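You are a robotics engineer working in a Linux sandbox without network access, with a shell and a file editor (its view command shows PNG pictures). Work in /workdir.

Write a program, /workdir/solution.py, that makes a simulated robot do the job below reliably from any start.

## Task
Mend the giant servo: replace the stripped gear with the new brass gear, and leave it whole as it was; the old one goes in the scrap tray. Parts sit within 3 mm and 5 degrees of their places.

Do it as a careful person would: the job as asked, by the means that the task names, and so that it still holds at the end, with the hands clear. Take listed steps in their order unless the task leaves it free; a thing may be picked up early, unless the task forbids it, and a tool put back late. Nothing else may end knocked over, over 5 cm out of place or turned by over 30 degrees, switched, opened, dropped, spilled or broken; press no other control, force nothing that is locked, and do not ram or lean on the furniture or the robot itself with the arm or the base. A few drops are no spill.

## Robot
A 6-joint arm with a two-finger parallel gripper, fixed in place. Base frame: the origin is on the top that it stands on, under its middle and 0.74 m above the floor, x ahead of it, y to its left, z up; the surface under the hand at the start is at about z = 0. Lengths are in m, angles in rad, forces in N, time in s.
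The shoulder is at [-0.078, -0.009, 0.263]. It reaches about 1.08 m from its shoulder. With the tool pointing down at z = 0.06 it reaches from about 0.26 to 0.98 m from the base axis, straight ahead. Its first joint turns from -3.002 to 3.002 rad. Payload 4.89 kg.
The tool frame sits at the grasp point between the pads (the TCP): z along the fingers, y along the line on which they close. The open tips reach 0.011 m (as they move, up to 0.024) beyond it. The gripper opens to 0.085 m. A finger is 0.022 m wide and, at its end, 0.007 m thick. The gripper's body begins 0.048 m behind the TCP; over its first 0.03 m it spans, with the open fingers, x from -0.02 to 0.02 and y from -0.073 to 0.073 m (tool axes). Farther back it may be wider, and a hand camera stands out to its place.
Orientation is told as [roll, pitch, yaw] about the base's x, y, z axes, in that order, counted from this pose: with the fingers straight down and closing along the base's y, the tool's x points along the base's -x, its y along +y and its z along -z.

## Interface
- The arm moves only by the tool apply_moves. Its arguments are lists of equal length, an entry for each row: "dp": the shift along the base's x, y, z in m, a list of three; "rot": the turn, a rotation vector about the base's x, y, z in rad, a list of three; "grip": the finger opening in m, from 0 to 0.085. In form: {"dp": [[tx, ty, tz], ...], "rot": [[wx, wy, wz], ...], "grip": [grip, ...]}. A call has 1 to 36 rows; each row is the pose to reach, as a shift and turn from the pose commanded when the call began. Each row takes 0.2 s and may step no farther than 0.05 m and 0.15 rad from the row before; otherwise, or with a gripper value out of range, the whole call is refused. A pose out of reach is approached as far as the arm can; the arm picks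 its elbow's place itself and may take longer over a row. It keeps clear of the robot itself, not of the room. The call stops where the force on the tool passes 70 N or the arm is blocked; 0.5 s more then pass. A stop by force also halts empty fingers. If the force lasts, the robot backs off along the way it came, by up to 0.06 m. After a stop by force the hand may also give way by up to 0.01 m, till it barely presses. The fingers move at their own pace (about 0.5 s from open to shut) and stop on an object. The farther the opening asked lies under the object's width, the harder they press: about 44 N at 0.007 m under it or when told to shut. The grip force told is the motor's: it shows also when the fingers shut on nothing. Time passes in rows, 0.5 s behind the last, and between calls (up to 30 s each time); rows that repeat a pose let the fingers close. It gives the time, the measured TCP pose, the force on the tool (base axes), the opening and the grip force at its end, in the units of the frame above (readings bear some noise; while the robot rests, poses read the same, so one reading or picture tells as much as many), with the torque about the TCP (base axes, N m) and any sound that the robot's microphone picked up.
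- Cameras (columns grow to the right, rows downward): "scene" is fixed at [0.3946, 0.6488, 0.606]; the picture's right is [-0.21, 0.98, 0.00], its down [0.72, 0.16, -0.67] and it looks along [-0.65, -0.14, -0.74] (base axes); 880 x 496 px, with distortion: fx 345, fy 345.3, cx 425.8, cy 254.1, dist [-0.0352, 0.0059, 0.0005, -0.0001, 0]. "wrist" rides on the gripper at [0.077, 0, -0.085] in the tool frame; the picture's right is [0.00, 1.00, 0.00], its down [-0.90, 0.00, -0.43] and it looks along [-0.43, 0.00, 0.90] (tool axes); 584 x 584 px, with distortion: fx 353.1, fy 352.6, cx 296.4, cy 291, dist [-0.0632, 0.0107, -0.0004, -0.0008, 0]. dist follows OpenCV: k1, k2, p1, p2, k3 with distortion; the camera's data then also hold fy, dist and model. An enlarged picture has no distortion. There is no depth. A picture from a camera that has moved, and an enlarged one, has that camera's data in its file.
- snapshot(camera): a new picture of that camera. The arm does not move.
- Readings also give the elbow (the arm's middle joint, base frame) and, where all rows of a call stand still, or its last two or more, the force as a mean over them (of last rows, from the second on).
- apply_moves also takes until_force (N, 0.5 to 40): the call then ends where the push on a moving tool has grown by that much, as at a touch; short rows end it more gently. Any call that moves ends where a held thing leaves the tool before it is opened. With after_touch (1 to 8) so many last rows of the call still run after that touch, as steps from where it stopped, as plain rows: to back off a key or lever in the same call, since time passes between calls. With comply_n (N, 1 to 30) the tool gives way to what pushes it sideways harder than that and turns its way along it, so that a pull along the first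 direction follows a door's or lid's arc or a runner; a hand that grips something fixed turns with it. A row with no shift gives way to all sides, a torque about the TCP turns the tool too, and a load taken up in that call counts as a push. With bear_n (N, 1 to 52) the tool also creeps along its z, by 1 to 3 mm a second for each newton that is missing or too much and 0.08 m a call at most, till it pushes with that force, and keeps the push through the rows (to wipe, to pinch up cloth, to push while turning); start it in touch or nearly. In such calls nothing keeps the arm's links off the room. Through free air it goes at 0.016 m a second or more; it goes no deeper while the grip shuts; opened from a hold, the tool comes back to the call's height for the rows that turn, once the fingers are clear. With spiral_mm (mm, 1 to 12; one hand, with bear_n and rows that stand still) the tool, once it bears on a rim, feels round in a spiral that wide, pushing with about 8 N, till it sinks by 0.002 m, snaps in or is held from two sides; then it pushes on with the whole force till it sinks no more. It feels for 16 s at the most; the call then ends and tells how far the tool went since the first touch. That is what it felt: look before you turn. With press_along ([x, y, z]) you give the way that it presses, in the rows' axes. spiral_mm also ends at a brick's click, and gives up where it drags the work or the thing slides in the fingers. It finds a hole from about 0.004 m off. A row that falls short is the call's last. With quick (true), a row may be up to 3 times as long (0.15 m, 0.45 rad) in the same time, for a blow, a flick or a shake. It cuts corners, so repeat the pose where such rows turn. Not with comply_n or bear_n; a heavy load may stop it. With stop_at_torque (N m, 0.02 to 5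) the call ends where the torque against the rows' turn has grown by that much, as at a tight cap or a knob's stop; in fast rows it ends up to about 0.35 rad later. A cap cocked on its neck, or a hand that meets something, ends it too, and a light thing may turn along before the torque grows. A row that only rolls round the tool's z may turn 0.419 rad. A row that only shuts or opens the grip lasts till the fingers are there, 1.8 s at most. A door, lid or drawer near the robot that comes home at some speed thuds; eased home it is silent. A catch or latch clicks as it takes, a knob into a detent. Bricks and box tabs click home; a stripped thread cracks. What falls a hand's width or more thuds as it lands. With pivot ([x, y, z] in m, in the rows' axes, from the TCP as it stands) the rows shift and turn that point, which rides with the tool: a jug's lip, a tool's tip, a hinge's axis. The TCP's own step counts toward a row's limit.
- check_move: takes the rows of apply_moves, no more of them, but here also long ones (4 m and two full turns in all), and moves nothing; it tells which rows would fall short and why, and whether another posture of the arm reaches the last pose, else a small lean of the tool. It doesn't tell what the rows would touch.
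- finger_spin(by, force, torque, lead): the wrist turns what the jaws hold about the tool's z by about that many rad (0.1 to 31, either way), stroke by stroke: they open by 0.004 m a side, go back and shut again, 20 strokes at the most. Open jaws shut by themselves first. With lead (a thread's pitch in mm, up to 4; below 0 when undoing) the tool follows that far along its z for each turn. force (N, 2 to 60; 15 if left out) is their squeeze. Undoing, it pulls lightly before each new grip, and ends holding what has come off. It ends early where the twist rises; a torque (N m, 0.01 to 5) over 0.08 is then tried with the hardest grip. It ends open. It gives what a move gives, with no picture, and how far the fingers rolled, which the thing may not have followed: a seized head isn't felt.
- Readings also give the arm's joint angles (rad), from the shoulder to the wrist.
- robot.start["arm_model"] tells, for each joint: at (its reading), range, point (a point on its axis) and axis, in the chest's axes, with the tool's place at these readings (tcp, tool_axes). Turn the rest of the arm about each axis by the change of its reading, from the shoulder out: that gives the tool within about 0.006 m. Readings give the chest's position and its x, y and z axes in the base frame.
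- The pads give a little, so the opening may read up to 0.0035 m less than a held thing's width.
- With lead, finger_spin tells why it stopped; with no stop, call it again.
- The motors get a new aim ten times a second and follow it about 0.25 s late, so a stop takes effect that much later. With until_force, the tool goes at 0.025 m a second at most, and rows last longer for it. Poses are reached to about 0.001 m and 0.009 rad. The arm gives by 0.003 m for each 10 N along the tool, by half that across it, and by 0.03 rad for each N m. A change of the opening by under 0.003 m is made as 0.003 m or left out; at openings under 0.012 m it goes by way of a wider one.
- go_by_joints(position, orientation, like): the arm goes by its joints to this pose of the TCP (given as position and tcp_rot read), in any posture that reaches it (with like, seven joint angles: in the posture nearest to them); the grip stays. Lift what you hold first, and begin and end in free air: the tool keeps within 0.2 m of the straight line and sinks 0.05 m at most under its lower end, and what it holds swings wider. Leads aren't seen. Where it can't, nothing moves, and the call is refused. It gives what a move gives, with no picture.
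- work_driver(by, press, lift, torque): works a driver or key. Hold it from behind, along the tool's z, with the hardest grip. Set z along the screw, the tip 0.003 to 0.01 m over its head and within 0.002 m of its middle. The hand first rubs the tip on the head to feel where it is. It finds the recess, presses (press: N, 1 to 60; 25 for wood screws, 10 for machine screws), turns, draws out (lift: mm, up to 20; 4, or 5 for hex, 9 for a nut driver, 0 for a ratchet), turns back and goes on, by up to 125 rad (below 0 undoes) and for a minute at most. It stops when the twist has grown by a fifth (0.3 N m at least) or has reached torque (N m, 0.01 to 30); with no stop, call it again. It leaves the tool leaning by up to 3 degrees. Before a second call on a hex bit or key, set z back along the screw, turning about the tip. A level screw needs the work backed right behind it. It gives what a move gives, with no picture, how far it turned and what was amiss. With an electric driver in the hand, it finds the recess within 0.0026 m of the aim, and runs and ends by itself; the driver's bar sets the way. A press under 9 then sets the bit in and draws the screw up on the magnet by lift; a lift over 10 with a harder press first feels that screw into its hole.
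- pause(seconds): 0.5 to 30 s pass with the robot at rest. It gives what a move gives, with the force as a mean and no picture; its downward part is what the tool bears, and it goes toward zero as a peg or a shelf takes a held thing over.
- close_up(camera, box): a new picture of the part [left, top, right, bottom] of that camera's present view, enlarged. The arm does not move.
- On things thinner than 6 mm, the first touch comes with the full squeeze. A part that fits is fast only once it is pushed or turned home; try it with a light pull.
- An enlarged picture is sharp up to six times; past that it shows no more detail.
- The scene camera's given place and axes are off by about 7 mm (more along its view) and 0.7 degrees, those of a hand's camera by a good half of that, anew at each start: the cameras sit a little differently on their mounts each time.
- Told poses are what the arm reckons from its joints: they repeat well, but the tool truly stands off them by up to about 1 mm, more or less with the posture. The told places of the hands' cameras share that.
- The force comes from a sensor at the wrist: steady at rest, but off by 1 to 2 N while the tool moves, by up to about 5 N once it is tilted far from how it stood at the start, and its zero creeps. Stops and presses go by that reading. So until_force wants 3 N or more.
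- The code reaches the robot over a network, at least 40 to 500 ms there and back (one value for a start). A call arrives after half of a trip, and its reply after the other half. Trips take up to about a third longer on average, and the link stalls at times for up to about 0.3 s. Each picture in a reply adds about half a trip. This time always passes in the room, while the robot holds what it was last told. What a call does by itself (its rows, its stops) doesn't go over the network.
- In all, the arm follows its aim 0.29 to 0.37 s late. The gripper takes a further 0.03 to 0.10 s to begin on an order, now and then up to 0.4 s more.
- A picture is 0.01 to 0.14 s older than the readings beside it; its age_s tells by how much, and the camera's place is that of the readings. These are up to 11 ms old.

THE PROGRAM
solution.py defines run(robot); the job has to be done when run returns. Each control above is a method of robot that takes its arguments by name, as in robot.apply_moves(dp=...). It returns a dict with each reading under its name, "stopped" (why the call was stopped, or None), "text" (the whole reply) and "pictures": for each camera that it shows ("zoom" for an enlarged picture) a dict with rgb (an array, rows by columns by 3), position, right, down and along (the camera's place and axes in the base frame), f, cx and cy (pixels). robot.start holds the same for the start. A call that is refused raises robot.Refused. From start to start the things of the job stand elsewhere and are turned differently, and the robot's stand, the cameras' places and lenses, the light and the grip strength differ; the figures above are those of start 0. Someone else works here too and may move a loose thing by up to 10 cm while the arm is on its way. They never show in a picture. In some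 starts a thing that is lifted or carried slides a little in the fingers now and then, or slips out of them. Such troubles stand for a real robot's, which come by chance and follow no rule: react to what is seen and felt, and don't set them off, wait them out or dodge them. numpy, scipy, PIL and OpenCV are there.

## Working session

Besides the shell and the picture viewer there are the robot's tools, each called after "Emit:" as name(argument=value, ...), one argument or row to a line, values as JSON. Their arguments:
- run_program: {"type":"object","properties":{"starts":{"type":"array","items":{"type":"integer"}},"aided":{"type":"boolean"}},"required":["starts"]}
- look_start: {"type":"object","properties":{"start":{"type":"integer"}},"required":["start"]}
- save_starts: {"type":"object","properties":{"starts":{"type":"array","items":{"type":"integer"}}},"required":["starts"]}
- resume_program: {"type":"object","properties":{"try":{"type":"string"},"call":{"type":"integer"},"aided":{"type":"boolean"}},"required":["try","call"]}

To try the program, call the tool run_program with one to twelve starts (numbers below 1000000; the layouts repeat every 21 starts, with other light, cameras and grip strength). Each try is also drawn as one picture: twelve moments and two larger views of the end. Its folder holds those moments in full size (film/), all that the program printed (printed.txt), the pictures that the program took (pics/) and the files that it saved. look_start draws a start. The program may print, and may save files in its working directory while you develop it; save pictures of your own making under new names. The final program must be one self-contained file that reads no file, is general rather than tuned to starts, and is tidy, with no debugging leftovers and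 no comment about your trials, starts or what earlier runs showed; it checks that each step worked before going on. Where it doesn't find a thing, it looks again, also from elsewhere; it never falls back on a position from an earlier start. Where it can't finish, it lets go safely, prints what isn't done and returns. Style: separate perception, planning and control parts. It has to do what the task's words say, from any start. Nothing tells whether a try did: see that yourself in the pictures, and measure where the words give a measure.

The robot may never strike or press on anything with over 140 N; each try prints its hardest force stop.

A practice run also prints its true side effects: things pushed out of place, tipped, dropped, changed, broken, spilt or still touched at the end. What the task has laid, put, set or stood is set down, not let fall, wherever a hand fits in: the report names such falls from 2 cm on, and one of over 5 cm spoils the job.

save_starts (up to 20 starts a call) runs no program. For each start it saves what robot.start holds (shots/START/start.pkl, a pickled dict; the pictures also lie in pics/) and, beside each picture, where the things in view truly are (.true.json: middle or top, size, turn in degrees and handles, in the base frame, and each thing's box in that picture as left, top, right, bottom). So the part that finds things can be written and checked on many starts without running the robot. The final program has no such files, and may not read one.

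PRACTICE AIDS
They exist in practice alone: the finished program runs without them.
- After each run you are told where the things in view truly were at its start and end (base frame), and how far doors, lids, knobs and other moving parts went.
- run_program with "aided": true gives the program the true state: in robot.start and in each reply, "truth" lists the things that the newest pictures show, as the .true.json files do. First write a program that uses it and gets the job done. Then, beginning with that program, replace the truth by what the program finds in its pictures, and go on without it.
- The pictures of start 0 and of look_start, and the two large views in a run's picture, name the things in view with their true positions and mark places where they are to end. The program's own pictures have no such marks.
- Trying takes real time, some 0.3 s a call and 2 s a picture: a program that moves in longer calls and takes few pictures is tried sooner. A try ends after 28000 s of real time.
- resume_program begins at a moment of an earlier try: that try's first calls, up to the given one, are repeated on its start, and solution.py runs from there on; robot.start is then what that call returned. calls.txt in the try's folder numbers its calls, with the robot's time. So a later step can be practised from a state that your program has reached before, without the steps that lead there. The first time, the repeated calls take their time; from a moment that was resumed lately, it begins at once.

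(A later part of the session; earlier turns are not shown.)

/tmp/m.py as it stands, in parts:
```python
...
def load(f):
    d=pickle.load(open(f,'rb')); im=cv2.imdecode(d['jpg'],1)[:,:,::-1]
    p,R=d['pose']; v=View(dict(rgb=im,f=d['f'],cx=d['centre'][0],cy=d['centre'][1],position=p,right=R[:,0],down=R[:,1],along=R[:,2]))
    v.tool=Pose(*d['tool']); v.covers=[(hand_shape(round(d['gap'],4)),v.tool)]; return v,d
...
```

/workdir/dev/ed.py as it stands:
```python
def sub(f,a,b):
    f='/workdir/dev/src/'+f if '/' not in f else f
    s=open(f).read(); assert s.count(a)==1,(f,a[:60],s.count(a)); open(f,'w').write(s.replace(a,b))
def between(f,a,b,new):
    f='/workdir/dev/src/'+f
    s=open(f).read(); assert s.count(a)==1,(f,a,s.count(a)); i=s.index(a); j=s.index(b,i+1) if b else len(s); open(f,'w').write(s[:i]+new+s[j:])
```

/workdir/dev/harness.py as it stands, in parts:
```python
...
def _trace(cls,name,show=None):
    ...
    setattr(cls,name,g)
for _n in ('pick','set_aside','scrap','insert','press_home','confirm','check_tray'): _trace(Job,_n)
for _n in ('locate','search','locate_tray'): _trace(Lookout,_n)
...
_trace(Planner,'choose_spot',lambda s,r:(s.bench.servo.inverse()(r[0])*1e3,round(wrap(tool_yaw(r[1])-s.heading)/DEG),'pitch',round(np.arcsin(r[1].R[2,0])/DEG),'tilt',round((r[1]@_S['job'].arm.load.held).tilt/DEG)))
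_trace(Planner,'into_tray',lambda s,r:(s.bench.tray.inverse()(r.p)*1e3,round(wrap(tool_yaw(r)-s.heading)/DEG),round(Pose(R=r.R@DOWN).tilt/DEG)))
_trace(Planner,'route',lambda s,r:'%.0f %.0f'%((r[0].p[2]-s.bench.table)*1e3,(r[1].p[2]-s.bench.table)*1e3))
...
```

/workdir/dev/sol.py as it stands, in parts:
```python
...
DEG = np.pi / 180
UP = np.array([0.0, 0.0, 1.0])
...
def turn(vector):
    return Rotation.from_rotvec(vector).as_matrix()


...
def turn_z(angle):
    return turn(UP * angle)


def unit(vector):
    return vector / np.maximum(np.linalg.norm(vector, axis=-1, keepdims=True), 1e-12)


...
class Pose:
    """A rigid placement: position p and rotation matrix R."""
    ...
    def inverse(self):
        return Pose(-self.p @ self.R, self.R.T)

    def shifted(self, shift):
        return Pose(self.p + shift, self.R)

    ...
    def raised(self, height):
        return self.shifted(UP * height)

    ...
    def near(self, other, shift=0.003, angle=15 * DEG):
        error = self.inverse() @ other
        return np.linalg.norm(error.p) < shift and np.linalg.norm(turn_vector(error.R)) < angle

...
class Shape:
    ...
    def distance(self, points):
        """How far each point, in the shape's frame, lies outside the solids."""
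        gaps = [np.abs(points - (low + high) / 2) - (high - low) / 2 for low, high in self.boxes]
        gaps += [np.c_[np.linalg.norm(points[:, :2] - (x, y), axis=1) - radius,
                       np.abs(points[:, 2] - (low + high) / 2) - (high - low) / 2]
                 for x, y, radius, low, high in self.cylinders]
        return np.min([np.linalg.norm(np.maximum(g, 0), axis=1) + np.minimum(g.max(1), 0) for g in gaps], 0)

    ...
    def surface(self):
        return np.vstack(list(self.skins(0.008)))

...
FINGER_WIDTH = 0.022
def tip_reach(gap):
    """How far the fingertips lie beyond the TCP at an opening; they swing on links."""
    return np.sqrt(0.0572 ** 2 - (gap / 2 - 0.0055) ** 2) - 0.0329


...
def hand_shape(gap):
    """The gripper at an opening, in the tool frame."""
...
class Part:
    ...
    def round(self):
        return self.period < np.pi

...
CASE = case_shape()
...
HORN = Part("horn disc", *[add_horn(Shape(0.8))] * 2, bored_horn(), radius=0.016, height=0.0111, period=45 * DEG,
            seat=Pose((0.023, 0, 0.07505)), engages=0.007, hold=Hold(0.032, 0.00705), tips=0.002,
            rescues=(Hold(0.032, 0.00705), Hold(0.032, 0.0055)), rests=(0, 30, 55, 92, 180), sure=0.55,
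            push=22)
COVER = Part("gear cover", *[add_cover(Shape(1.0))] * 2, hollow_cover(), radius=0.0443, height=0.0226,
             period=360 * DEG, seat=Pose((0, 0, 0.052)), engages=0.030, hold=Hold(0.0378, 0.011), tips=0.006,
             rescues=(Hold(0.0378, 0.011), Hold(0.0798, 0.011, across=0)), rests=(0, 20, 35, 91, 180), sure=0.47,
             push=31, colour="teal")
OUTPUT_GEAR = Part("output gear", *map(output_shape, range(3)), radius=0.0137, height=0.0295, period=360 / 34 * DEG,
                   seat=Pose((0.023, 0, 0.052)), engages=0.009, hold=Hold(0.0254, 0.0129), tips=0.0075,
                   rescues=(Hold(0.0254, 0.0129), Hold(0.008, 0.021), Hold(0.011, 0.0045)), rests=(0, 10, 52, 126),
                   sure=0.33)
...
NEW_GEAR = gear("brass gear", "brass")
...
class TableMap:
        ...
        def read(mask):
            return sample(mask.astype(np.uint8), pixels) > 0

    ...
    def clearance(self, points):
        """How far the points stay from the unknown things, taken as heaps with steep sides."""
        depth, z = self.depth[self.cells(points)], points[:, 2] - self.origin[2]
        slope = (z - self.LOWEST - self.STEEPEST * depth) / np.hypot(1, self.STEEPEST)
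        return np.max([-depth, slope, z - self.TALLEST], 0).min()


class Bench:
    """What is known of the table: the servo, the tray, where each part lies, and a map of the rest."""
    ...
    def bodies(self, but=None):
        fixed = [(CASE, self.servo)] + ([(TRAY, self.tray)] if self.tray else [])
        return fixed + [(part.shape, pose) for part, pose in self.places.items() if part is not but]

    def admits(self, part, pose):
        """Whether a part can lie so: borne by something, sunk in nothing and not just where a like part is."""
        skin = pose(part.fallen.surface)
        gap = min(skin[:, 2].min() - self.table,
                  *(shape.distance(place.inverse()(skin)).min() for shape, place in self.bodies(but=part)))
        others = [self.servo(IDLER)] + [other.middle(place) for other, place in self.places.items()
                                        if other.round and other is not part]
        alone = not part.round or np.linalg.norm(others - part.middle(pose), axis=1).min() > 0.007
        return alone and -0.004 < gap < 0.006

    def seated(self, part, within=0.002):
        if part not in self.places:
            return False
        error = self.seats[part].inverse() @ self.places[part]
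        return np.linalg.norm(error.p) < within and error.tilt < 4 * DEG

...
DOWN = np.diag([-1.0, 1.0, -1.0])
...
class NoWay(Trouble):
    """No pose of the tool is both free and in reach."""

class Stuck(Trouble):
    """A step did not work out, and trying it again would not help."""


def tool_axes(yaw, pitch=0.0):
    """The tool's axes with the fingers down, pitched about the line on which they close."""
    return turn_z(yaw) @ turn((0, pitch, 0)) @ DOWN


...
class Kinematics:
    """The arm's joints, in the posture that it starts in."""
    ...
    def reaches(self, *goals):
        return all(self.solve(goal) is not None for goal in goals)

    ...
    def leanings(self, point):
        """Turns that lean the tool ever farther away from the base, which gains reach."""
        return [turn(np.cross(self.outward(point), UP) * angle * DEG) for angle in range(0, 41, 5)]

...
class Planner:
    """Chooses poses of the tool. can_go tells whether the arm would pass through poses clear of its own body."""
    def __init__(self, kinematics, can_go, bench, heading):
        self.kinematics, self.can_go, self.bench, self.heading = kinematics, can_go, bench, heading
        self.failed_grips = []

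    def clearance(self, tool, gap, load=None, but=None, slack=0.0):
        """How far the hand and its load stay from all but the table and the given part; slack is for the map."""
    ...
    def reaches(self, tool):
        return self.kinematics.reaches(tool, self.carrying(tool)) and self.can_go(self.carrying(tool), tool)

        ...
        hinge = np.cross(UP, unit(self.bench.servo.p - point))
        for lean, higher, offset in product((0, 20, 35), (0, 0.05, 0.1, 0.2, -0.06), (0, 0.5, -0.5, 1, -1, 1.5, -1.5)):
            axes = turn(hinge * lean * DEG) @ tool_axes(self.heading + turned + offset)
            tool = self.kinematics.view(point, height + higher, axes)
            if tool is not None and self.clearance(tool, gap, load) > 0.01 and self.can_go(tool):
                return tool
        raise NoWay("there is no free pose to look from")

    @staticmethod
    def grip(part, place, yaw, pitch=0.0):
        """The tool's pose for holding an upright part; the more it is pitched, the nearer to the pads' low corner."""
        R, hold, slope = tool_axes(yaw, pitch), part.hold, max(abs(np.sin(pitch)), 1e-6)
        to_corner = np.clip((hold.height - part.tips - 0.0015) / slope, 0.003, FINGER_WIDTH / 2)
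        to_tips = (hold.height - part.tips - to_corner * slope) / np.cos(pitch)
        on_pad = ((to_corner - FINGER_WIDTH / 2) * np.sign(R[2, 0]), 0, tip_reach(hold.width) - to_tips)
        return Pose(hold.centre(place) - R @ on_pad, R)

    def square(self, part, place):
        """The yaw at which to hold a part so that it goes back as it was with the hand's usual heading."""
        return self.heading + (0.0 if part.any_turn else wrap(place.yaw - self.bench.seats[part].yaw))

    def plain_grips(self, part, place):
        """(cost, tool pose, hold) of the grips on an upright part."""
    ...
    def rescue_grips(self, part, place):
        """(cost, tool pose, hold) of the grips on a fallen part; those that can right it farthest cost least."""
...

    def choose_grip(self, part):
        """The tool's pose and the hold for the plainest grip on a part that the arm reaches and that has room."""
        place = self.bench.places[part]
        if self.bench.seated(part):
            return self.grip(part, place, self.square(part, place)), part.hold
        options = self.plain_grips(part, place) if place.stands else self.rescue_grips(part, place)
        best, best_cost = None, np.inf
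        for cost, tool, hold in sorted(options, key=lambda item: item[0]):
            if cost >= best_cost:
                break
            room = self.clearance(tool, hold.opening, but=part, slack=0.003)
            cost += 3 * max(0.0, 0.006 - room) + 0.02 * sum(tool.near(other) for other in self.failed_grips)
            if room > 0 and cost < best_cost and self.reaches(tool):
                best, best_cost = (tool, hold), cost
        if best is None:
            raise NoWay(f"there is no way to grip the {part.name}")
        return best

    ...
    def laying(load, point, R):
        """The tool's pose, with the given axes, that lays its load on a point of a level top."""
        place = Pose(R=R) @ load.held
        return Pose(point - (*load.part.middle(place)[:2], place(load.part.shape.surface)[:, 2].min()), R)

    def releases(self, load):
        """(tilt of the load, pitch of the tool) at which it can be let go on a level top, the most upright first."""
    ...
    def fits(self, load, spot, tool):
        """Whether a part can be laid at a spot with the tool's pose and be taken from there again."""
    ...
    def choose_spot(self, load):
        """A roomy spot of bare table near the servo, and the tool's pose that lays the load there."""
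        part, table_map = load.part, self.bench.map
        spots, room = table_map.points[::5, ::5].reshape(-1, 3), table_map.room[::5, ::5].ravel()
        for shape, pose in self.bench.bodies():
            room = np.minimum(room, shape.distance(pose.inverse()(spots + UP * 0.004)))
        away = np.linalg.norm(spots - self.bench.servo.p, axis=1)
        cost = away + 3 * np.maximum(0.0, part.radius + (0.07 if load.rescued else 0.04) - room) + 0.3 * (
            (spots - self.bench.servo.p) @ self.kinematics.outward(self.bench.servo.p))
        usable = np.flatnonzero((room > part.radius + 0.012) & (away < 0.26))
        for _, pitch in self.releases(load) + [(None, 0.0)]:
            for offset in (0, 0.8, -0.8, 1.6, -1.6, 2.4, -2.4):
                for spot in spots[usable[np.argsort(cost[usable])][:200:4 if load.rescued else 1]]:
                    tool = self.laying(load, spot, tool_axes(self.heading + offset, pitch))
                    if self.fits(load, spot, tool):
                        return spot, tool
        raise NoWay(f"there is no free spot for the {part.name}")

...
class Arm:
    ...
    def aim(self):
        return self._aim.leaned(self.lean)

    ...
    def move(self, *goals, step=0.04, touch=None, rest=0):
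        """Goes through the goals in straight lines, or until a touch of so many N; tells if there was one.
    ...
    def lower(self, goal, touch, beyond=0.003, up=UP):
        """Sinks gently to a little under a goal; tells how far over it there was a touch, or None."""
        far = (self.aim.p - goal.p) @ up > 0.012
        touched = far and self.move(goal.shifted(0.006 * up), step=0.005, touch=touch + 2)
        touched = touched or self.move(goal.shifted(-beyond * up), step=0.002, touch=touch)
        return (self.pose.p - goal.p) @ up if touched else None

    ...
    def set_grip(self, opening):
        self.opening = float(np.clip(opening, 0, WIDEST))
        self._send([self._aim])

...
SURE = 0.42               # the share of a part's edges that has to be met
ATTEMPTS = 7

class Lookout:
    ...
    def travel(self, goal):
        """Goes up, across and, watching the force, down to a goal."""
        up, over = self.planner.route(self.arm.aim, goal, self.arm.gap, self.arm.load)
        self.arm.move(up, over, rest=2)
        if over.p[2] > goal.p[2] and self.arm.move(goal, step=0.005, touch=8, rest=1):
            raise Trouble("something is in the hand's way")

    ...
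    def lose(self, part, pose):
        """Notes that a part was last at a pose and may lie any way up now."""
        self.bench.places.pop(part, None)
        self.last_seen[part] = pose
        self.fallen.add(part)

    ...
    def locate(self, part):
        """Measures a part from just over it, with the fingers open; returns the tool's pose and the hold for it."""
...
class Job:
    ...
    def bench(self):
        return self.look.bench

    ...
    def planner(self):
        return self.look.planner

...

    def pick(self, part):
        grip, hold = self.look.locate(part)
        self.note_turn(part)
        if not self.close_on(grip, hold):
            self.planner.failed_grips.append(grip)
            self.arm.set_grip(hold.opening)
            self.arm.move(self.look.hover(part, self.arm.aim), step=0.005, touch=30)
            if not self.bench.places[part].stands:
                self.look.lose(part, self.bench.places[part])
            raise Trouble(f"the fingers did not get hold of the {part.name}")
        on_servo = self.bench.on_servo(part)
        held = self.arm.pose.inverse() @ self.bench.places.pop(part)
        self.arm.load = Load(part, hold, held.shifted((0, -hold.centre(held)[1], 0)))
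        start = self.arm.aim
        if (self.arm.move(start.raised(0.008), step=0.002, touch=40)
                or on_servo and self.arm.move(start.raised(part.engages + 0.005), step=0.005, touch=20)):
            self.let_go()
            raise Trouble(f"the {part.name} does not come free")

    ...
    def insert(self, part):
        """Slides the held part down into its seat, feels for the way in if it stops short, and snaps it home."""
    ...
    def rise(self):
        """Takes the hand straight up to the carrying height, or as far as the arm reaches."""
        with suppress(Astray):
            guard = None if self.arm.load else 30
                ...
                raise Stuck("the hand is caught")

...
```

View /tmp/a.png

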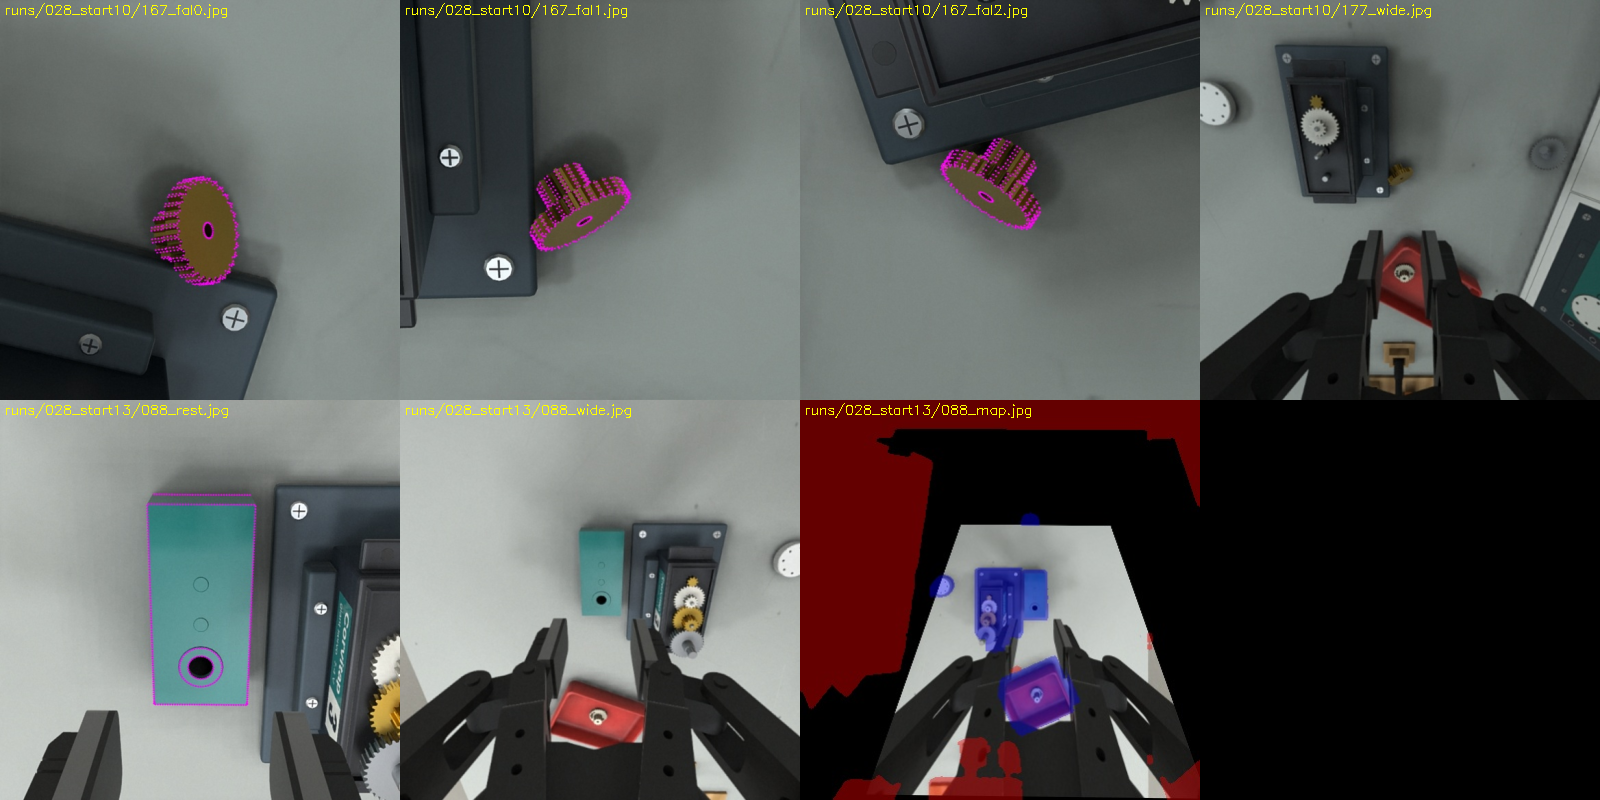

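```bash
cd /workdir/dev; python3 - <<'E'
from ed import *
between('6_plan.py','    def choose_grip(self, part):','    @staticmethod\n    def laying(','''    def cheapest(self, part, options):
        """Of (cost, tool pose, hold) options, the best that the arm reaches and that has room, or None."""
        best, best_cost = None, np.inf
        for cost, tool, hold in sorted(options, key=lambda item: item[0]):
            if cost >= best_cost:
                break
            room = self.clearance(tool, hold.opening, but=part, slack=0.003)
            cost += 3 * max(0.0, 0.006 - room) + 0.02 * sum(tool.near(other) for other in self.failed_grips)
            if room > 0 and cost < best_cost and self.reaches(tool):
                best, best_cost = (tool, hold), cost
        return best

    def choose_grip(self, part):
        """The tool's pose and the hold for the plainest grip that gets at a part."""
        place = self.bench.places[part]
        if self.bench.seated(part):
            return self.grip(part, place, self.square(part, place)), part.hold
        best = (place.stands and self.cheapest(part, self.plain_grips(part, place))
                or self.cheapest(part, self.rescue_grips(part, place)))
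        if best is None:
            raise NoGrip(f"there is no way to grip the {part.name}")
        return best

    def shifts_into_room(self, part):
        """The level shifts along which a part would slide free of everything, those that gain most room first."""
        skin, found = self.bench.places[part](part.shape.surface), []
        skin = skin[skin[:, 2] > skin[:, 2].min() + 0.002]
        for heading, length in product(np.arange(24) * 15 * DEG, (0.03, 0.06)):
            shift = turn_z(heading)[:, 0] * length
            rooms = [self.bench.room(skin + shift * share, but=part) for share in np.linspace(0, 1, 7)]
            if min(rooms) > min(rooms[0], 0.0) - 0.0005 and rooms[-1] > rooms[0] + 0.004:
                found.append((min(rooms[-1], 0.04) - 0.1 * length, shift))
        return [shift for _, shift in sorted(found, key=lambda item: -item[0])]

    def choose_nudge(self, part):
        """The tool's pose from which the shut fingertips push a hemmed-in part into the open, and their shift."""
        place, fingers = self.bench.places[part], hand_shape(0.0).surface
        skin, middle = place(part.shape.surface), part.middle(place)
        heights = [z for z in skin[:, 2].min() + np.array([0.002, 0.0105]) if z < skin[:, 2].max() - 0.004]
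        for shift, z, quarter in product(self.shifts_into_room(part), heights, range(4)):
            tips = middle - unit(shift) * (((middle - skin) @ unit(shift)).max() + FINGER_WIDTH / 2 + 0.003)
            for lean in self.kinematics.leanings(middle)[::2]:
                R = lean @ tool_axes(np.arctan2(shift[1], shift[0]) + quarter * np.pi / 2)
                tool = Pose((*(tips - R[:, 2] * tip_reach(0.0))[:2], z - (fingers @ R.T)[:, 2].min()), R)
                way = [tool.shifted(shift * share) for share in np.linspace(0, 1, 5)]
                if (all(self.clearance(pose, 0.0, but=None if pose is way[0] else part, slack=0.003) > 0.0005
                        for pose in way) and self.reaches(way[0]) and self.reaches(way[-1])):
                    return tool, shift
        raise NoWay(f"the {part.name} lies where the fingers cannot get at it")

''')
sub('6_plan.py','''class Stuck(Trouble):''','''class NoGrip(NoWay):
    """A part is hemmed in."""


class Stuck(Trouble):''')
sub('6_plan.py','''        self.failed_grips = []
''','''        self.failed_grips, self.times_laid_tilted = [], 0
''')
sub('6_plan.py','''        for _, pitch in self.releases(load) + [(None, 0.0)]:
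            for offset in (0, 0.8, -0.8, 1.6, -1.6, 2.4, -2.4):
                for spot in spots[usable[np.argsort(cost[usable])][:200:4 if load.rescued else 1]]:
                    tool = self.laying(load, spot, tool_axes(self.heading + offset, pitch))
                    if self.fits(load, spot, tool):
                        return spot, tool
''','''        spots = spots[usable[np.argsort(cost[usable])][:200:4 if load.rescued else 1]]
        for tilt, pitch in self.releases(load) + [(np.pi, 0.0)]:
            stays_tilted = tilt > 45 * DEG
            yaw = self.heading + stays_tilted * self.times_laid_tilted * 100 * DEG
            for offset, spot in product((0, 0.8, -0.8, 1.6, -1.6, 2.4, -2.4), spots):
                tool = self.laying(load, spot, tool_axes(yaw + offset, pitch))
                if self.fits(load, spot, tool):
                    self.times_laid_tilted += stays_tilted
                    return spot, tool
''')
sub('6_plan.py','''        """A roomy spot of bare table near the servo, and the tool's pose that lays the load there."""
''','''        """A roomy spot of bare table near the servo, and the tool's pose that lays the load there.

        A part that will still lie tilted is laid in a new direction each time, which offers new grips.
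        """
''')
sub('5_detect.py','''    def admits(self, part, pose):''','''    def room(self, points, but=None):
        """How far the points stay from all but the table and the given part."""
        return min(self.map.clearance(points) + 0.003,
                   *(shape.distance(pose.inverse()(points)).min() for shape, pose in self.bodies(but)))

    def admits(self, part, pose):''')
sub('8_job.py','''    def pick(self, part):
        grip, hold = self.look.locate(part)
''','''    def nudge(self, part):
        """Pushes a hemmed-in part into the open with the shut fingertips."""
        tool, shift = self.planner.choose_nudge(part)
        self.arm.opening = 0.0
        self.look.travel(tool.raised(0.04))
        if self.arm.lower(tool, touch=4, beyond=0.0) is None:
            self.arm.move(tool.shifted(shift), step=0.004, touch=6)
        self.look.lose(part, self.bench.places[part].shifted((self.arm.aim.p - tool.p) * (1, 1, 0)))
        self.rise()
        self.arm.set_grip(part.hold.opening)

    def pick(self, part):
        try:
            grip, hold = self.look.locate(part)
        except NoGrip:
            self.nudge(part)
            raise
''')
sub('8_job.py','ATTEMPTS = 7','ATTEMPTS = 10')
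s=open('harness.py').read().replace("'press_home'","'press_home','nudge'")
s=s.replace("_trace(Planner,'into_tray'","_trace(Planner,'choose_nudge',lambda s,r:(s.bench.servo.inverse()(r[0].p)*1e3,s.bench.servo.R.T@r[1]*1e3,round(Pose(R=r[0].R@DOWN).tilt/DEG)))\n_trace(Planner,'into_tray'")
open('harness.py','w').write(s)
E
./build.sh; cat > /tmp/n.py <<'E'
import sys,pickle,time; sys.path.insert(0,'/workdir/dev')
from sol import *
np.set_printoptions(precision=0,suppress=True)
rng=np.random.default_rng(int(sys.argv[1]))
s=pickle.load(open('/workdir/shots/%s/start.pkl'%sys.argv[1],'rb'))
servo=Pose((0.693,-0.57,-0.06),turn_z(-np.pi/2)) if sys.argv[1]=='10' else Pose((0.257,0.52,0),turn_z(np.pi/2))
b=Bench(servo); b.map.depth=-np.ones(b.map.bare.shape)*0.1; b.places={}
pl=Planner(Kinematics(s),lambda *a:True,b,servo.yaw)
for part,tilts in ((OUTPUT_GEAR,(0,52,126)),(NEW_GEAR,(0,127,180)),(HORN,(0,180)),(COVER,(0,90,180))):
  for t in tilts:
    res=''
    for k in range(10):
        R=turn_z(rng.uniform(0,6.28))@turn((t*DEG,0,0)); z=-(part.shape.surface@R.T)[:,2].min()
        a=rng.uniform(0,6.28); d=np.array([np.cos(a),np.sin(a),0])
        for r in np.arange(0.14,0.02,-0.0005):
            place=Pose(servo.p+d*r+UP*z,R)
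            if min(CASE.distance(servo.inverse()(place(part.shape.surface))).min(),part.shape.distance(place.inverse()(servo(CASE.surface))).min())<0.001: break
        b.places={part:place}; t0=time.time()
        try: pl.choose_grip(part); res+='g '
        except NoGrip:
            try:
                tool,sh=pl.choose_nudge(part); b.places={part:place.shifted(sh*0.9)}
                try: pl.choose_grip(part); res+='N%.0fs '%(time.time()-t0)
                except NoGrip: res+='NN '
            except NoWay: res+='X%s '%(servo.inverse()(part.middle(place))[:2]*1e3)
    print(part.name,t,res,flush=True)
E
python3 /tmp/n.py 10 > /tmp/n10.txt & python3 /tmp/n.py 0 > /tmp/n0.txt; wait; cat /tmp/n10.txt; echo; cat /tmp/n0.txt
```

```text
output gear 0 g g g g g g g g g g 
output gear 52 g g g g g g g g g g 
output gear 126 N5s g g g g g g N4s g g 
brass gear 0 g g g g g g g g g g 
brass gear 127 g g g g g N2s g g g g 
brass gear 180 N2s g X[73. 29.] g g N3s g g g g 
horn disc 0 g g g g g g g g g g 
horn disc 180 g g g g g g g g g g 
gear cover 0 g g g g g g g g g g 
gear cover 90 N1s g g g g g g g g g 
gear cover 180 g g g g g g g g g g 

output gear 0 g g g g g g g g g g 
output gear 52 g g g g g g g g g g 
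output gear 126 g g g g g g g g g g 
brass gear 0 g g g g g g g g g g 
brass gear 127 g g g g g N3s g g g g 
brass gear 180 g g g g g g g g g g 
horn disc 0 g g g g g g g g g g 
horn disc 180 g g g g g g g g g g 
gear cover 0 g g g g g g g g g g 
gear cover 90 g g g g g g g g g g 
gear cover 180 g g g g g g g g g g 
```

```bash
cd /workdir; ls; ls dev dev/src; wc -l dev/src/*; cat dev/build.sh
```

```text
dev
pics
runs
shots
solution.py
start0
dev:
build.sh
cal.pkl
cal2.pkl
drops.py
e1.py
e2.py
e3.py
e4.py
e5.py
ed.py
f1.py
f2.py
f3.py
f4.py
faults.py
g1.py
g2.py
g3.py
g4.py
g5.py
g6.py
g7.py
harness.py
lg.sh
lib0.py
mont.py
probe.py
sm.sh
sm2.sh
sol.py
src
src_v1
src_v2
src_v3
t1.py
t10.py
t11.py
t12.py
t2.py
t3.py
t4.py
t5.py
t6.py
t7.py
t8.py
t9.py
toss.py
util.py
vis.py

dev/src:
1_geo.py
2_shape.py
3_models.py
4_view.py
5_detect.py
6_plan.py
7_control.py
8_job.py
   93 dev/src/1_geo.py
  122 dev/src/2_shape.py
  213 dev/src/3_models.py
  156 dev/src/4_view.py
  354 dev/src/5_detect.py
  363 dev/src/6_plan.py
  171 dev/src/7_control.py
  507 dev/src/8_job.py
 1979 total
#!/bin/bash
# build.sh [harness]
cd /workdir/dev
python3 - "$@" <<'PY'
import glob,sys
s='\n\n'.join(open(f).read() for f in sorted(glob.glob('src/*.py')))
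open('sol.py','w').write(s)
if len(sys.argv)>1:
    if sys.argv[1]!='clean': s+='\n\n'+''.join(open(f).read() for f in sys.argv[1:])
    open('../solution.py','w').write(s)
PY
```

```bash
cd /workdir/dev; cat src/1_* src/2_* src/3_*
```

```text
"""Mends the giant servo: swaps the stripped gear for the brass one and puts the old one in the scrap tray.

Models      the shapes of the servo, its parts, the tray and the hand
Perception  fits those shapes to the edges in the pictures and maps the free table
Planning    picks grips, parking spots and ways that the arm reaches and that touch nothing
Control     moves the arm and works the cameras
Job         takes the servo apart, swaps the gear and puts it together, checking each step
"""
from contextlib import suppress
from dataclasses import dataclass
from functools import cached_property, lru_cache
from itertools import product

import cv2
import numpy as np
from scipy.optimize import least_squares
from scipy.spatial.transform import Rotation

MM = 0.001
DEG = np.pi / 180
UP = np.array([0.0, 0.0, 1.0])


# ======================================================================= Geometry

def turn(vector):
    return Rotation.from_rotvec(vector).as_matrix()


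def turn_vector(matrix):
    return Rotation.from_matrix(matrix).as_rotvec()


def turn_z(angle):
    return turn(UP * angle)


def unit(vector):
    return vector / np.maximum(np.linalg.norm(vector, axis=-1, keepdims=True), 1e-12)


def wrap(angle, period=2 * np.pi):
    return (angle + period / 2) % period - period / 2


class Pose:
    """A rigid placement: position p and rotation matrix R."""

    def __init__(self, p=(0, 0, 0), R=None):
        self.p = np.array(p, float)
        self.R = np.eye(3) if R is None else np.array(R, float)

    def __matmul__(self, other):
        return Pose(self(other.p), self.R @ other.R)

    def __call__(self, points):
        return np.asarray(points, float) @ self.R.T + self.p

    def inverse(self):
        return Pose(-self.p @ self.R, self.R.T)

    def shifted(self, shift):
        return Pose(self.p + shift, self.R)

    def nudged(self, step):
        """Shifted by step[:3] and turned about its origin by step[3:], in its own axes."""
        return self @ Pose(step[:3], turn(step[3:]))

    def raised(self, height):
        return self.shifted(UP * height)

    def leaned(self, R):
        """Turned about its origin by a rotation given in the outer axes."""
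        return Pose(self.p, R @ self.R)

    def upright(self):
        return Pose(self.p, turn_z(self.yaw))

    def near(self, other, shift=0.003, angle=15 * DEG):
        error = self.inverse() @ other
        return np.linalg.norm(error.p) < shift and np.linalg.norm(turn_vector(error.R)) < angle

    @property
    def stands(self):
        return self.tilt < 5 * DEG

    @property
    def yaw(self):
        return np.arctan2(self.R[1, 0] - self.R[0, 1], self.R[0, 0] + self.R[1, 1])

    @property
    def tilt(self):
        return np.arccos(np.clip(self.R[2, 2], -1, 1))
# ======================================================================= Models

class Shape:
    """Edges to be matched to a picture and solids that hide them. Sizes are given in mm."""

    def __init__(self, pitch=1.0):
        self.pitch = pitch
        self.points, self.tangents, self.faces = np.zeros((3, 0, 3))
        self.boxes, self.cylinders, self.outlined = [], [], []

    def _add(self, points, tangents, face):
        self.points = np.vstack([self.points, points * MM])
        self.tangents = np.vstack([self.tangents, unit(np.broadcast_to(tangents, points.shape))])
        self.faces = np.vstack([self.faces, np.tile(UP * face, (len(points), 1))])

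    def line(self, a, b, face=0):
        a, b = np.array(a, float), np.array(b, float)
        count = max(1, round(np.linalg.norm(b - a) / self.pitch))
        self._add(a + np.outer((np.arange(count) + 0.5) / count, b - a), b - a, face)

    def circle(self, radius, z, at=(0, 0), face=0, count=12):
        count = max(count, round(2 * np.pi * radius / self.pitch))
        angle = np.arange(count) * 2 * np.pi / count
        cos, sin, zero = np.cos(angle), np.sin(angle), np.zeros(count)
        self._add(np.c_[at[0] + radius * cos, at[1] + radius * sin, zero + z], np.c_[-sin, cos, zero], face)

    def rectangle(self, length, width, z, corner=0.0):
        x, y = length / 2, width / 2
        for side in (-1, 1):
            self.line((corner - x, side * y, z), (x - corner, side * y, z))
            self.line((side * x, corner - y, z), (side * x, y - corner, z))

    def frame(self, length, width, low, high):
        """The twelve edges of a box."""
        self.rectangle(length, width, low)
        self.rectangle(length, width, high)
        for x in (-length / 2, length / 2):
            for y in (-width / 2, width / 2):
                self.line((x, y, low), (x, y, high))

    def block(self, length, width, low, high, at=(0, 0)):
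        self.boxes.append((np.array([at[0] - length / 2, at[1] - width / 2, low]) * MM,
                           np.array([at[0] + length / 2, at[1] + width / 2, high]) * MM))

    def rod(self, radius, low, high, at=(0, 0), rims=(), outline=False):
        self.cylinders.append(np.array([*at, radius, low, high]) * MM)
        if outline:
            self.outlined.append(self.cylinders[-1])
        for z in rims:
            self.circle(radius, z, at)

    def teeth(self, count, tip, root, low, high, faces, ridges):
        """A spur gear, with the outline of its upper (1) and lower (-1) face and perhaps its teeth's ridges."""
        self.rod((tip + root) / 2, low, high)
        step = 2 * np.pi / count
        profile = [(0.0, root), (0.16, tip), (0.44, tip), (0.6, root), (1.0, root)]
        for tooth in range(count):
            corners = [(r * np.cos((tooth + a) * step), r * np.sin((tooth + a) * step)) for a, r in profile]
            for face in faces:
                z = high if face > 0 else low
                for a, b in zip(corners, corners[1:]):
                    self.line((*a, z), (*b, z), face)
            for corner in corners[1:1 + ridges]:
                self.line((*corner, low), (*corner, high))

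    def distance(self, points):
        """How far each point, in the shape's frame, lies outside the solids."""
        gaps = [np.abs(points - (low + high) / 2) - (high - low) / 2 for low, high in self.boxes]
        gaps += [np.c_[np.linalg.norm(points[:, :2] - (x, y), axis=1) - radius,
                       np.abs(points[:, 2] - (low + high) / 2) - (high - low) / 2]
                 for x, y, radius, low, high in self.cylinders]
        return np.min([np.linalg.norm(np.maximum(g, 0), axis=1) + np.minimum(g.max(1), 0) for g in gaps], 0)

    def skins(self, spacing):
        """For each solid, points on its surface about so far apart."""
        def steps(low, high):
            return np.linspace(low, high, int((high - low) / spacing) + 2)

        for low, high in self.boxes:
            grid = np.stack(np.meshgrid(*map(steps, low, high)), -1).reshape(-1, 3)
            yield grid[((grid == low) | (grid == high)).any(1)]
        for x, y, radius, low, high in self.cylinders:
            angle, z = (a.ravel() for a in np.meshgrid(np.arange(16) * np.pi / 8, steps(low, high)))
            yield np.c_[x + radius * np.cos(angle), y + radius * np.sin(angle), z]

    @cached_property
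    def surface(self):
        return np.vstack(list(self.skins(0.008)))

    def hides(self, points, eye, skin=0.15 * MM):
        """Which of the points lie behind a solid, seen from the eye; all in the shape's frame."""
        ray = eye - points
        ray[np.abs(ray) < 1e-9] = 1e-9
        hidden = np.zeros(len(points), bool)
        for low, high in self.boxes:
            a, b = (low + skin - points) / ray, (high - skin - points) / ray
            hidden |= np.maximum(np.minimum(a, b).max(1), 0) < np.minimum(np.maximum(a, b).min(1), 1)
        flat = (ray[:, :2] ** 2).sum(1)
        for x, y, radius, low, high in self.cylinders:
            offset = points[:, :2] - (x, y)
            middle = -(offset * ray[:, :2]).sum(1) / flat
            half = np.sqrt(np.maximum(middle ** 2 - ((offset ** 2).sum(1) - (radius - skin) ** 2) / flat, 0))
            a, b = (low + skin - points[:, 2]) / ray[:, 2], (high - skin - points[:, 2]) / ray[:, 2]
            enter = np.maximum(np.maximum(middle - half, np.minimum(a, b)), 0)
            hidden |= enter < np.minimum(np.minimum(middle + half, np.maximum(a, b)), 1)
        return hidden

    def edges(self, eye):
        """Points and tangents of the edges that show from the eye, in the shape's frame."""
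        facing = (unit(eye - self.points) * self.faces).sum(1) >= 0.15 * np.abs(self.faces[:, 2])
        points, tangents = [self.points[facing]], [self.tangents[facing]]
        for x, y, radius, low, high in self.outlined:
            toward = eye[:2] - (x, y)
            if np.linalg.norm(toward) > 2 * radius:
                z = np.arange(low + self.pitch * MM / 2, high, self.pitch * MM)
                for side in (-1, 1):
                    angle = np.arctan2(toward[1], toward[0]) + side * np.arccos(radius / np.linalg.norm(toward))
                    points.append(np.c_[0 * z + x + radius * np.cos(angle), 0 * z + y + radius * np.sin(angle), z])
                    tangents.append(np.tile(UP, (len(z), 1)))
        points, tangents = np.vstack(points), np.vstack(tangents)
        shows = ~self.hides(points, eye)
        return points[shows], tangents[shows]
def case_shape():
    """The servo's case on its plate. The origin is on the table, x points toward the output shaft."""
    shape = Shape(1.2)
    shape.block(122, 82, 0, 8.5)
    shape.block(64, 60, 8, 24.5)
    shape.block(80, 38, 8, 52)
    shape.block(99, 34, 40, 44)
    shape.block(76, 34, 50, 54.5)
    shape.rod(11.6, 52, 56, (-11, 0))
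    shape.rod(5, 56, 61, (-11, 0))
    shape.rod(1.5, 52, 65, (-11, 0))
    shape.rod(1.5, 52, 70, (5, 0))
    shape.rod(1.7, 52, 60, (23, 0))
    shape.rectangle(122.1, 82.7, 9.0, corner=3)
    for x in (-1, 1):
        for y in (-1, 1):
            shape.circle(3.12, 9.75, (52.9 * x, 33 * y), count=32)
            shape.circle(2.16, 25.55, (20 * x, 24.6 * y), count=24)
    return shape


def add_cover(shape, z=0.0):
    shape.block(80, 38, z, z + 22)
    shape.frame(80, 38, z, z + 22)
    shape.circle(8.45, z + 22.55, (23, 0), face=1)
    shape.circle(5.0, z + 22.55, (23, 0), face=1)
    return shape


def add_horn(shape, x=0.0, z=0.0):
    shape.rod(16, z + 3.6, z + 10.5, (x, 0), rims=(z + 3.6, z + 10.5), outline=True)
    shape.rod(15.4, z + 10, z + 11.1, (x, 0))
    shape.rod(7, z, z + 3.6, (x, 0), rims=(z,))
    for angle in np.arange(8) * np.pi / 4:
        shape.circle(0.95, z + 11.1, (x + 12 * np.cos(angle), 12 * np.sin(angle)), face=1)
    return shape


def hollow_cover():
    shape = Shape(2.0)
    shape.block(80, 38, 20, 22)
    for side in (-1, 1):
        shape.block(2, 38, 0, 22, (side * 39, 0))
        shape.block(80, 2, 0, 22, (0, side * 18))
    shape.frame(80, 38, 0, 22)
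    shape.frame(75.6, 33.6, 0, 19.8)
    shape.circle(8.45, 22.55, (23, 0), face=1)
    for z, face in ((22.55, 1), (19.8, -1)):
        shape.circle(5.0, z, (23, 0), face)
    return shape


def bored_horn():
    shape = add_horn(Shape(0.8))
    shape.circle(4.2, 0, face=-1)
    return shape


def gear_shape(detail):
    shape = Shape(0.9)
    shape.teeth(30, 12.17, 10.98, 0, 4, faces=(-1, 1), ridges=2 * (detail > 1))
    if detail:
        shape.teeth(13, 5.67, 4.48, 4, 12.5, faces=(1,), ridges=2 * (detail > 1))
    else:
        shape.rod(5.1, 4, 12.5)
    shape.circle(1.8, 12.5, face=1, count=24)
    shape.circle(1.8, 0, face=-1, count=24)
    return shape


def output_shape(detail):
    shape = Shape(0.9)
    shape.teeth(34, 13.66, 12.46, 10.4, 15.4, faces=(-1, 1), ridges=2 * (detail > 1))
    if detail:
        shape.teeth(15, 3.33, 3.0, 23.2, 29.45, faces=(1,), ridges=1 * (detail > 1))
    else:
        shape.rod(3.2, 23.2, 29.45, rims=(29.45,), outline=True)
    shape.pitch = 0.3 if detail > 1 else shape.pitch
    shape.rod(4.08, 15.4, 23.2, rims=(23.2,), outline=True)
    shape.rod(5.5, 0, 10.4, rims=(0,), outline=True)
    shape.circle(2.8, 0, face=-1)
    return shape


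def tray_shape():
    shape = Shape(3.0)
    shape.block(109, 79, 0, 4)
    for side in (-1, 1):
        shape.block(4, 79, 0, 22, (side * 52.5, 0))
        shape.block(109, 4, 0, 22, (0, side * 37.5))
    for z in (0.5, 22):
        shape.rectangle(109, 79, z, corner=9)
    return shape


WIDEST = 0.085
FINGER_WIDTH = 0.022


def tip_reach(gap):
    """How far the fingertips lie beyond the TCP at an opening; they swing on links."""
    return np.sqrt(0.0572 ** 2 - (gap / 2 - 0.0055) ** 2) - 0.0329


@lru_cache(maxsize=64)
def hand_shape(gap):
    """The gripper at an opening, in the tool frame."""
    shape, half, tip = Shape(), gap / 2 / MM, tip_reach(gap) / MM
    for side in (-1, 1):
        shape.block(22, 7.5, tip - 38, tip, (0, side * (half + 3.75)))
        shape.block(27, 14, tip - 40, tip - 18, (0, side * (half + 14)))
        shape.block(39, 30, -50, tip - 40, (0, side * (half + 14)))
    shape.block(40, 2 * max(half + 31, 58), -78, -48)
    return shape


def wrist_shape():
    """The hand camera and the wrist, in the tool frame."""
    shape = Shape()
    shape.rod(45, -170, -78)
    shape.block(40, 40, -125, -78, (84, 0))
    shape.block(30, 40, -150, -105, (-55, 0))
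    shape.rod(62, -300, -170)
    return shape


@dataclass(eq=False)
class Hold:
    """Where the fingers hold a part; lengths are in m."""
    width: float         # the opening at which they hold it
    height: float        # of the middle of their contact, along the part's axis
    across: int = 1      # the part's axis along which they close, unless it is round

    @property
    def opening(self):
        return min(self.width + 0.010, WIDEST)

    def centre(self, pose):
        return pose((0, 0, self.height))


@dataclass(eq=False)
class Part:
    """A loose part. Its origin is in the middle of its foot and z is its axis; lengths are in m."""
    name: str
    plain: Shape         # without the small teeth, for a first rough match
    shape: Shape
    fallen: Shape        # with the edges that show when it lies on its side or back
    radius: float
    height: float
    period: float        # the smallest turn after which it fits as before
    seat: Pose           # its place in the servo
    engages: float       # how far it comes up before it is free of the servo
    hold: Hold           # for when it stands upright
    tips: float          # the height that the fingertips then go down to
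    rescues: tuple       # the holds for when it has fallen over
    rests: tuple         # the tilts in degrees at which it stays when let go, or settles upright
    sure: float          # the share of its edges that has to be met when it has fallen
    push: float = 0.0    # the force that snaps it home, if it needs one
    colour: str = ""
    any_turn: bool = False

    @property
    def round(self):
        return self.period < np.pi

    def middle(self, pose):
        return pose((0, 0, self.height / 2))

    def turned_like(self, pose, other):
        """Of the poses that look the same, the one whose turn about the axis is nearest to another's."""
        spin = (other.inverse() @ pose).yaw
        return pose @ Pose(R=turn_z(wrap(spin, self.period) - spin))


@dataclass(eq=False)
class Load:
    """A part in the fingers, with its pose in the tool frame."""
    part: Part
    hold: Hold
    held: Pose

    @property
    def rescued(self):
        return self.hold is not self.part.hold


def gear(name, colour):
    return Part(name, *map(gear_shape, range(3)), radius=0.0122, height=0.0125, period=12 * DEG,
                seat=Pose((0.005, 0, 0.0564)), engages=0.014, hold=Hold(0.0097, 0.00825), tips=0.0055,
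                rescues=(Hold(0.0225, 0.002), Hold(0.0097, 0.0095)), rests=(0, 30, 58, 127), sure=0.34,
                colour=colour, any_turn=True)


CASE = case_shape()
IDLER = (-0.011, 0, 0.059)      # the middle of the gear that stays in the case
WHOLE_SERVO = add_horn(add_cover(case_shape(), 52), 23, 75.05)
TRAY = tray_shape()
WRIST = wrist_shape()
HORN = Part("horn disc", *[add_horn(Shape(0.8))] * 2, bored_horn(), radius=0.016, height=0.0111, period=45 * DEG,
            seat=Pose((0.023, 0, 0.07505)), engages=0.007, hold=Hold(0.032, 0.00705), tips=0.002,
            rescues=(Hold(0.032, 0.00705), Hold(0.032, 0.0055)), rests=(0, 30, 55, 92, 180), sure=0.55,
            push=22)
COVER = Part("gear cover", *[add_cover(Shape(1.0))] * 2, hollow_cover(), radius=0.0443, height=0.0226,
             period=360 * DEG, seat=Pose((0, 0, 0.052)), engages=0.030, hold=Hold(0.0378, 0.011), tips=0.006,
             rescues=(Hold(0.0378, 0.011), Hold(0.0798, 0.011, across=0)), rests=(0, 20, 35, 91, 180), sure=0.47,
             push=31, colour="teal")
OUTPUT_GEAR = Part("output gear", *map(output_shape, range(3)), radius=0.0137, height=0.0295, period=360 / 34 * DEG,
                   seat=Pose((0.023, 0, 0.052)), engages=0.009, hold=Hold(0.0254, 0.0129), tips=0.0075,
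                   rescues=(Hold(0.0254, 0.0129), Hold(0.008, 0.021), Hold(0.011, 0.0045)), rests=(0, 10, 52, 126),
                   sure=0.33)
OLD_GEAR = gear("stripped gear", "")
NEW_GEAR = gear("brass gear", "brass")
```

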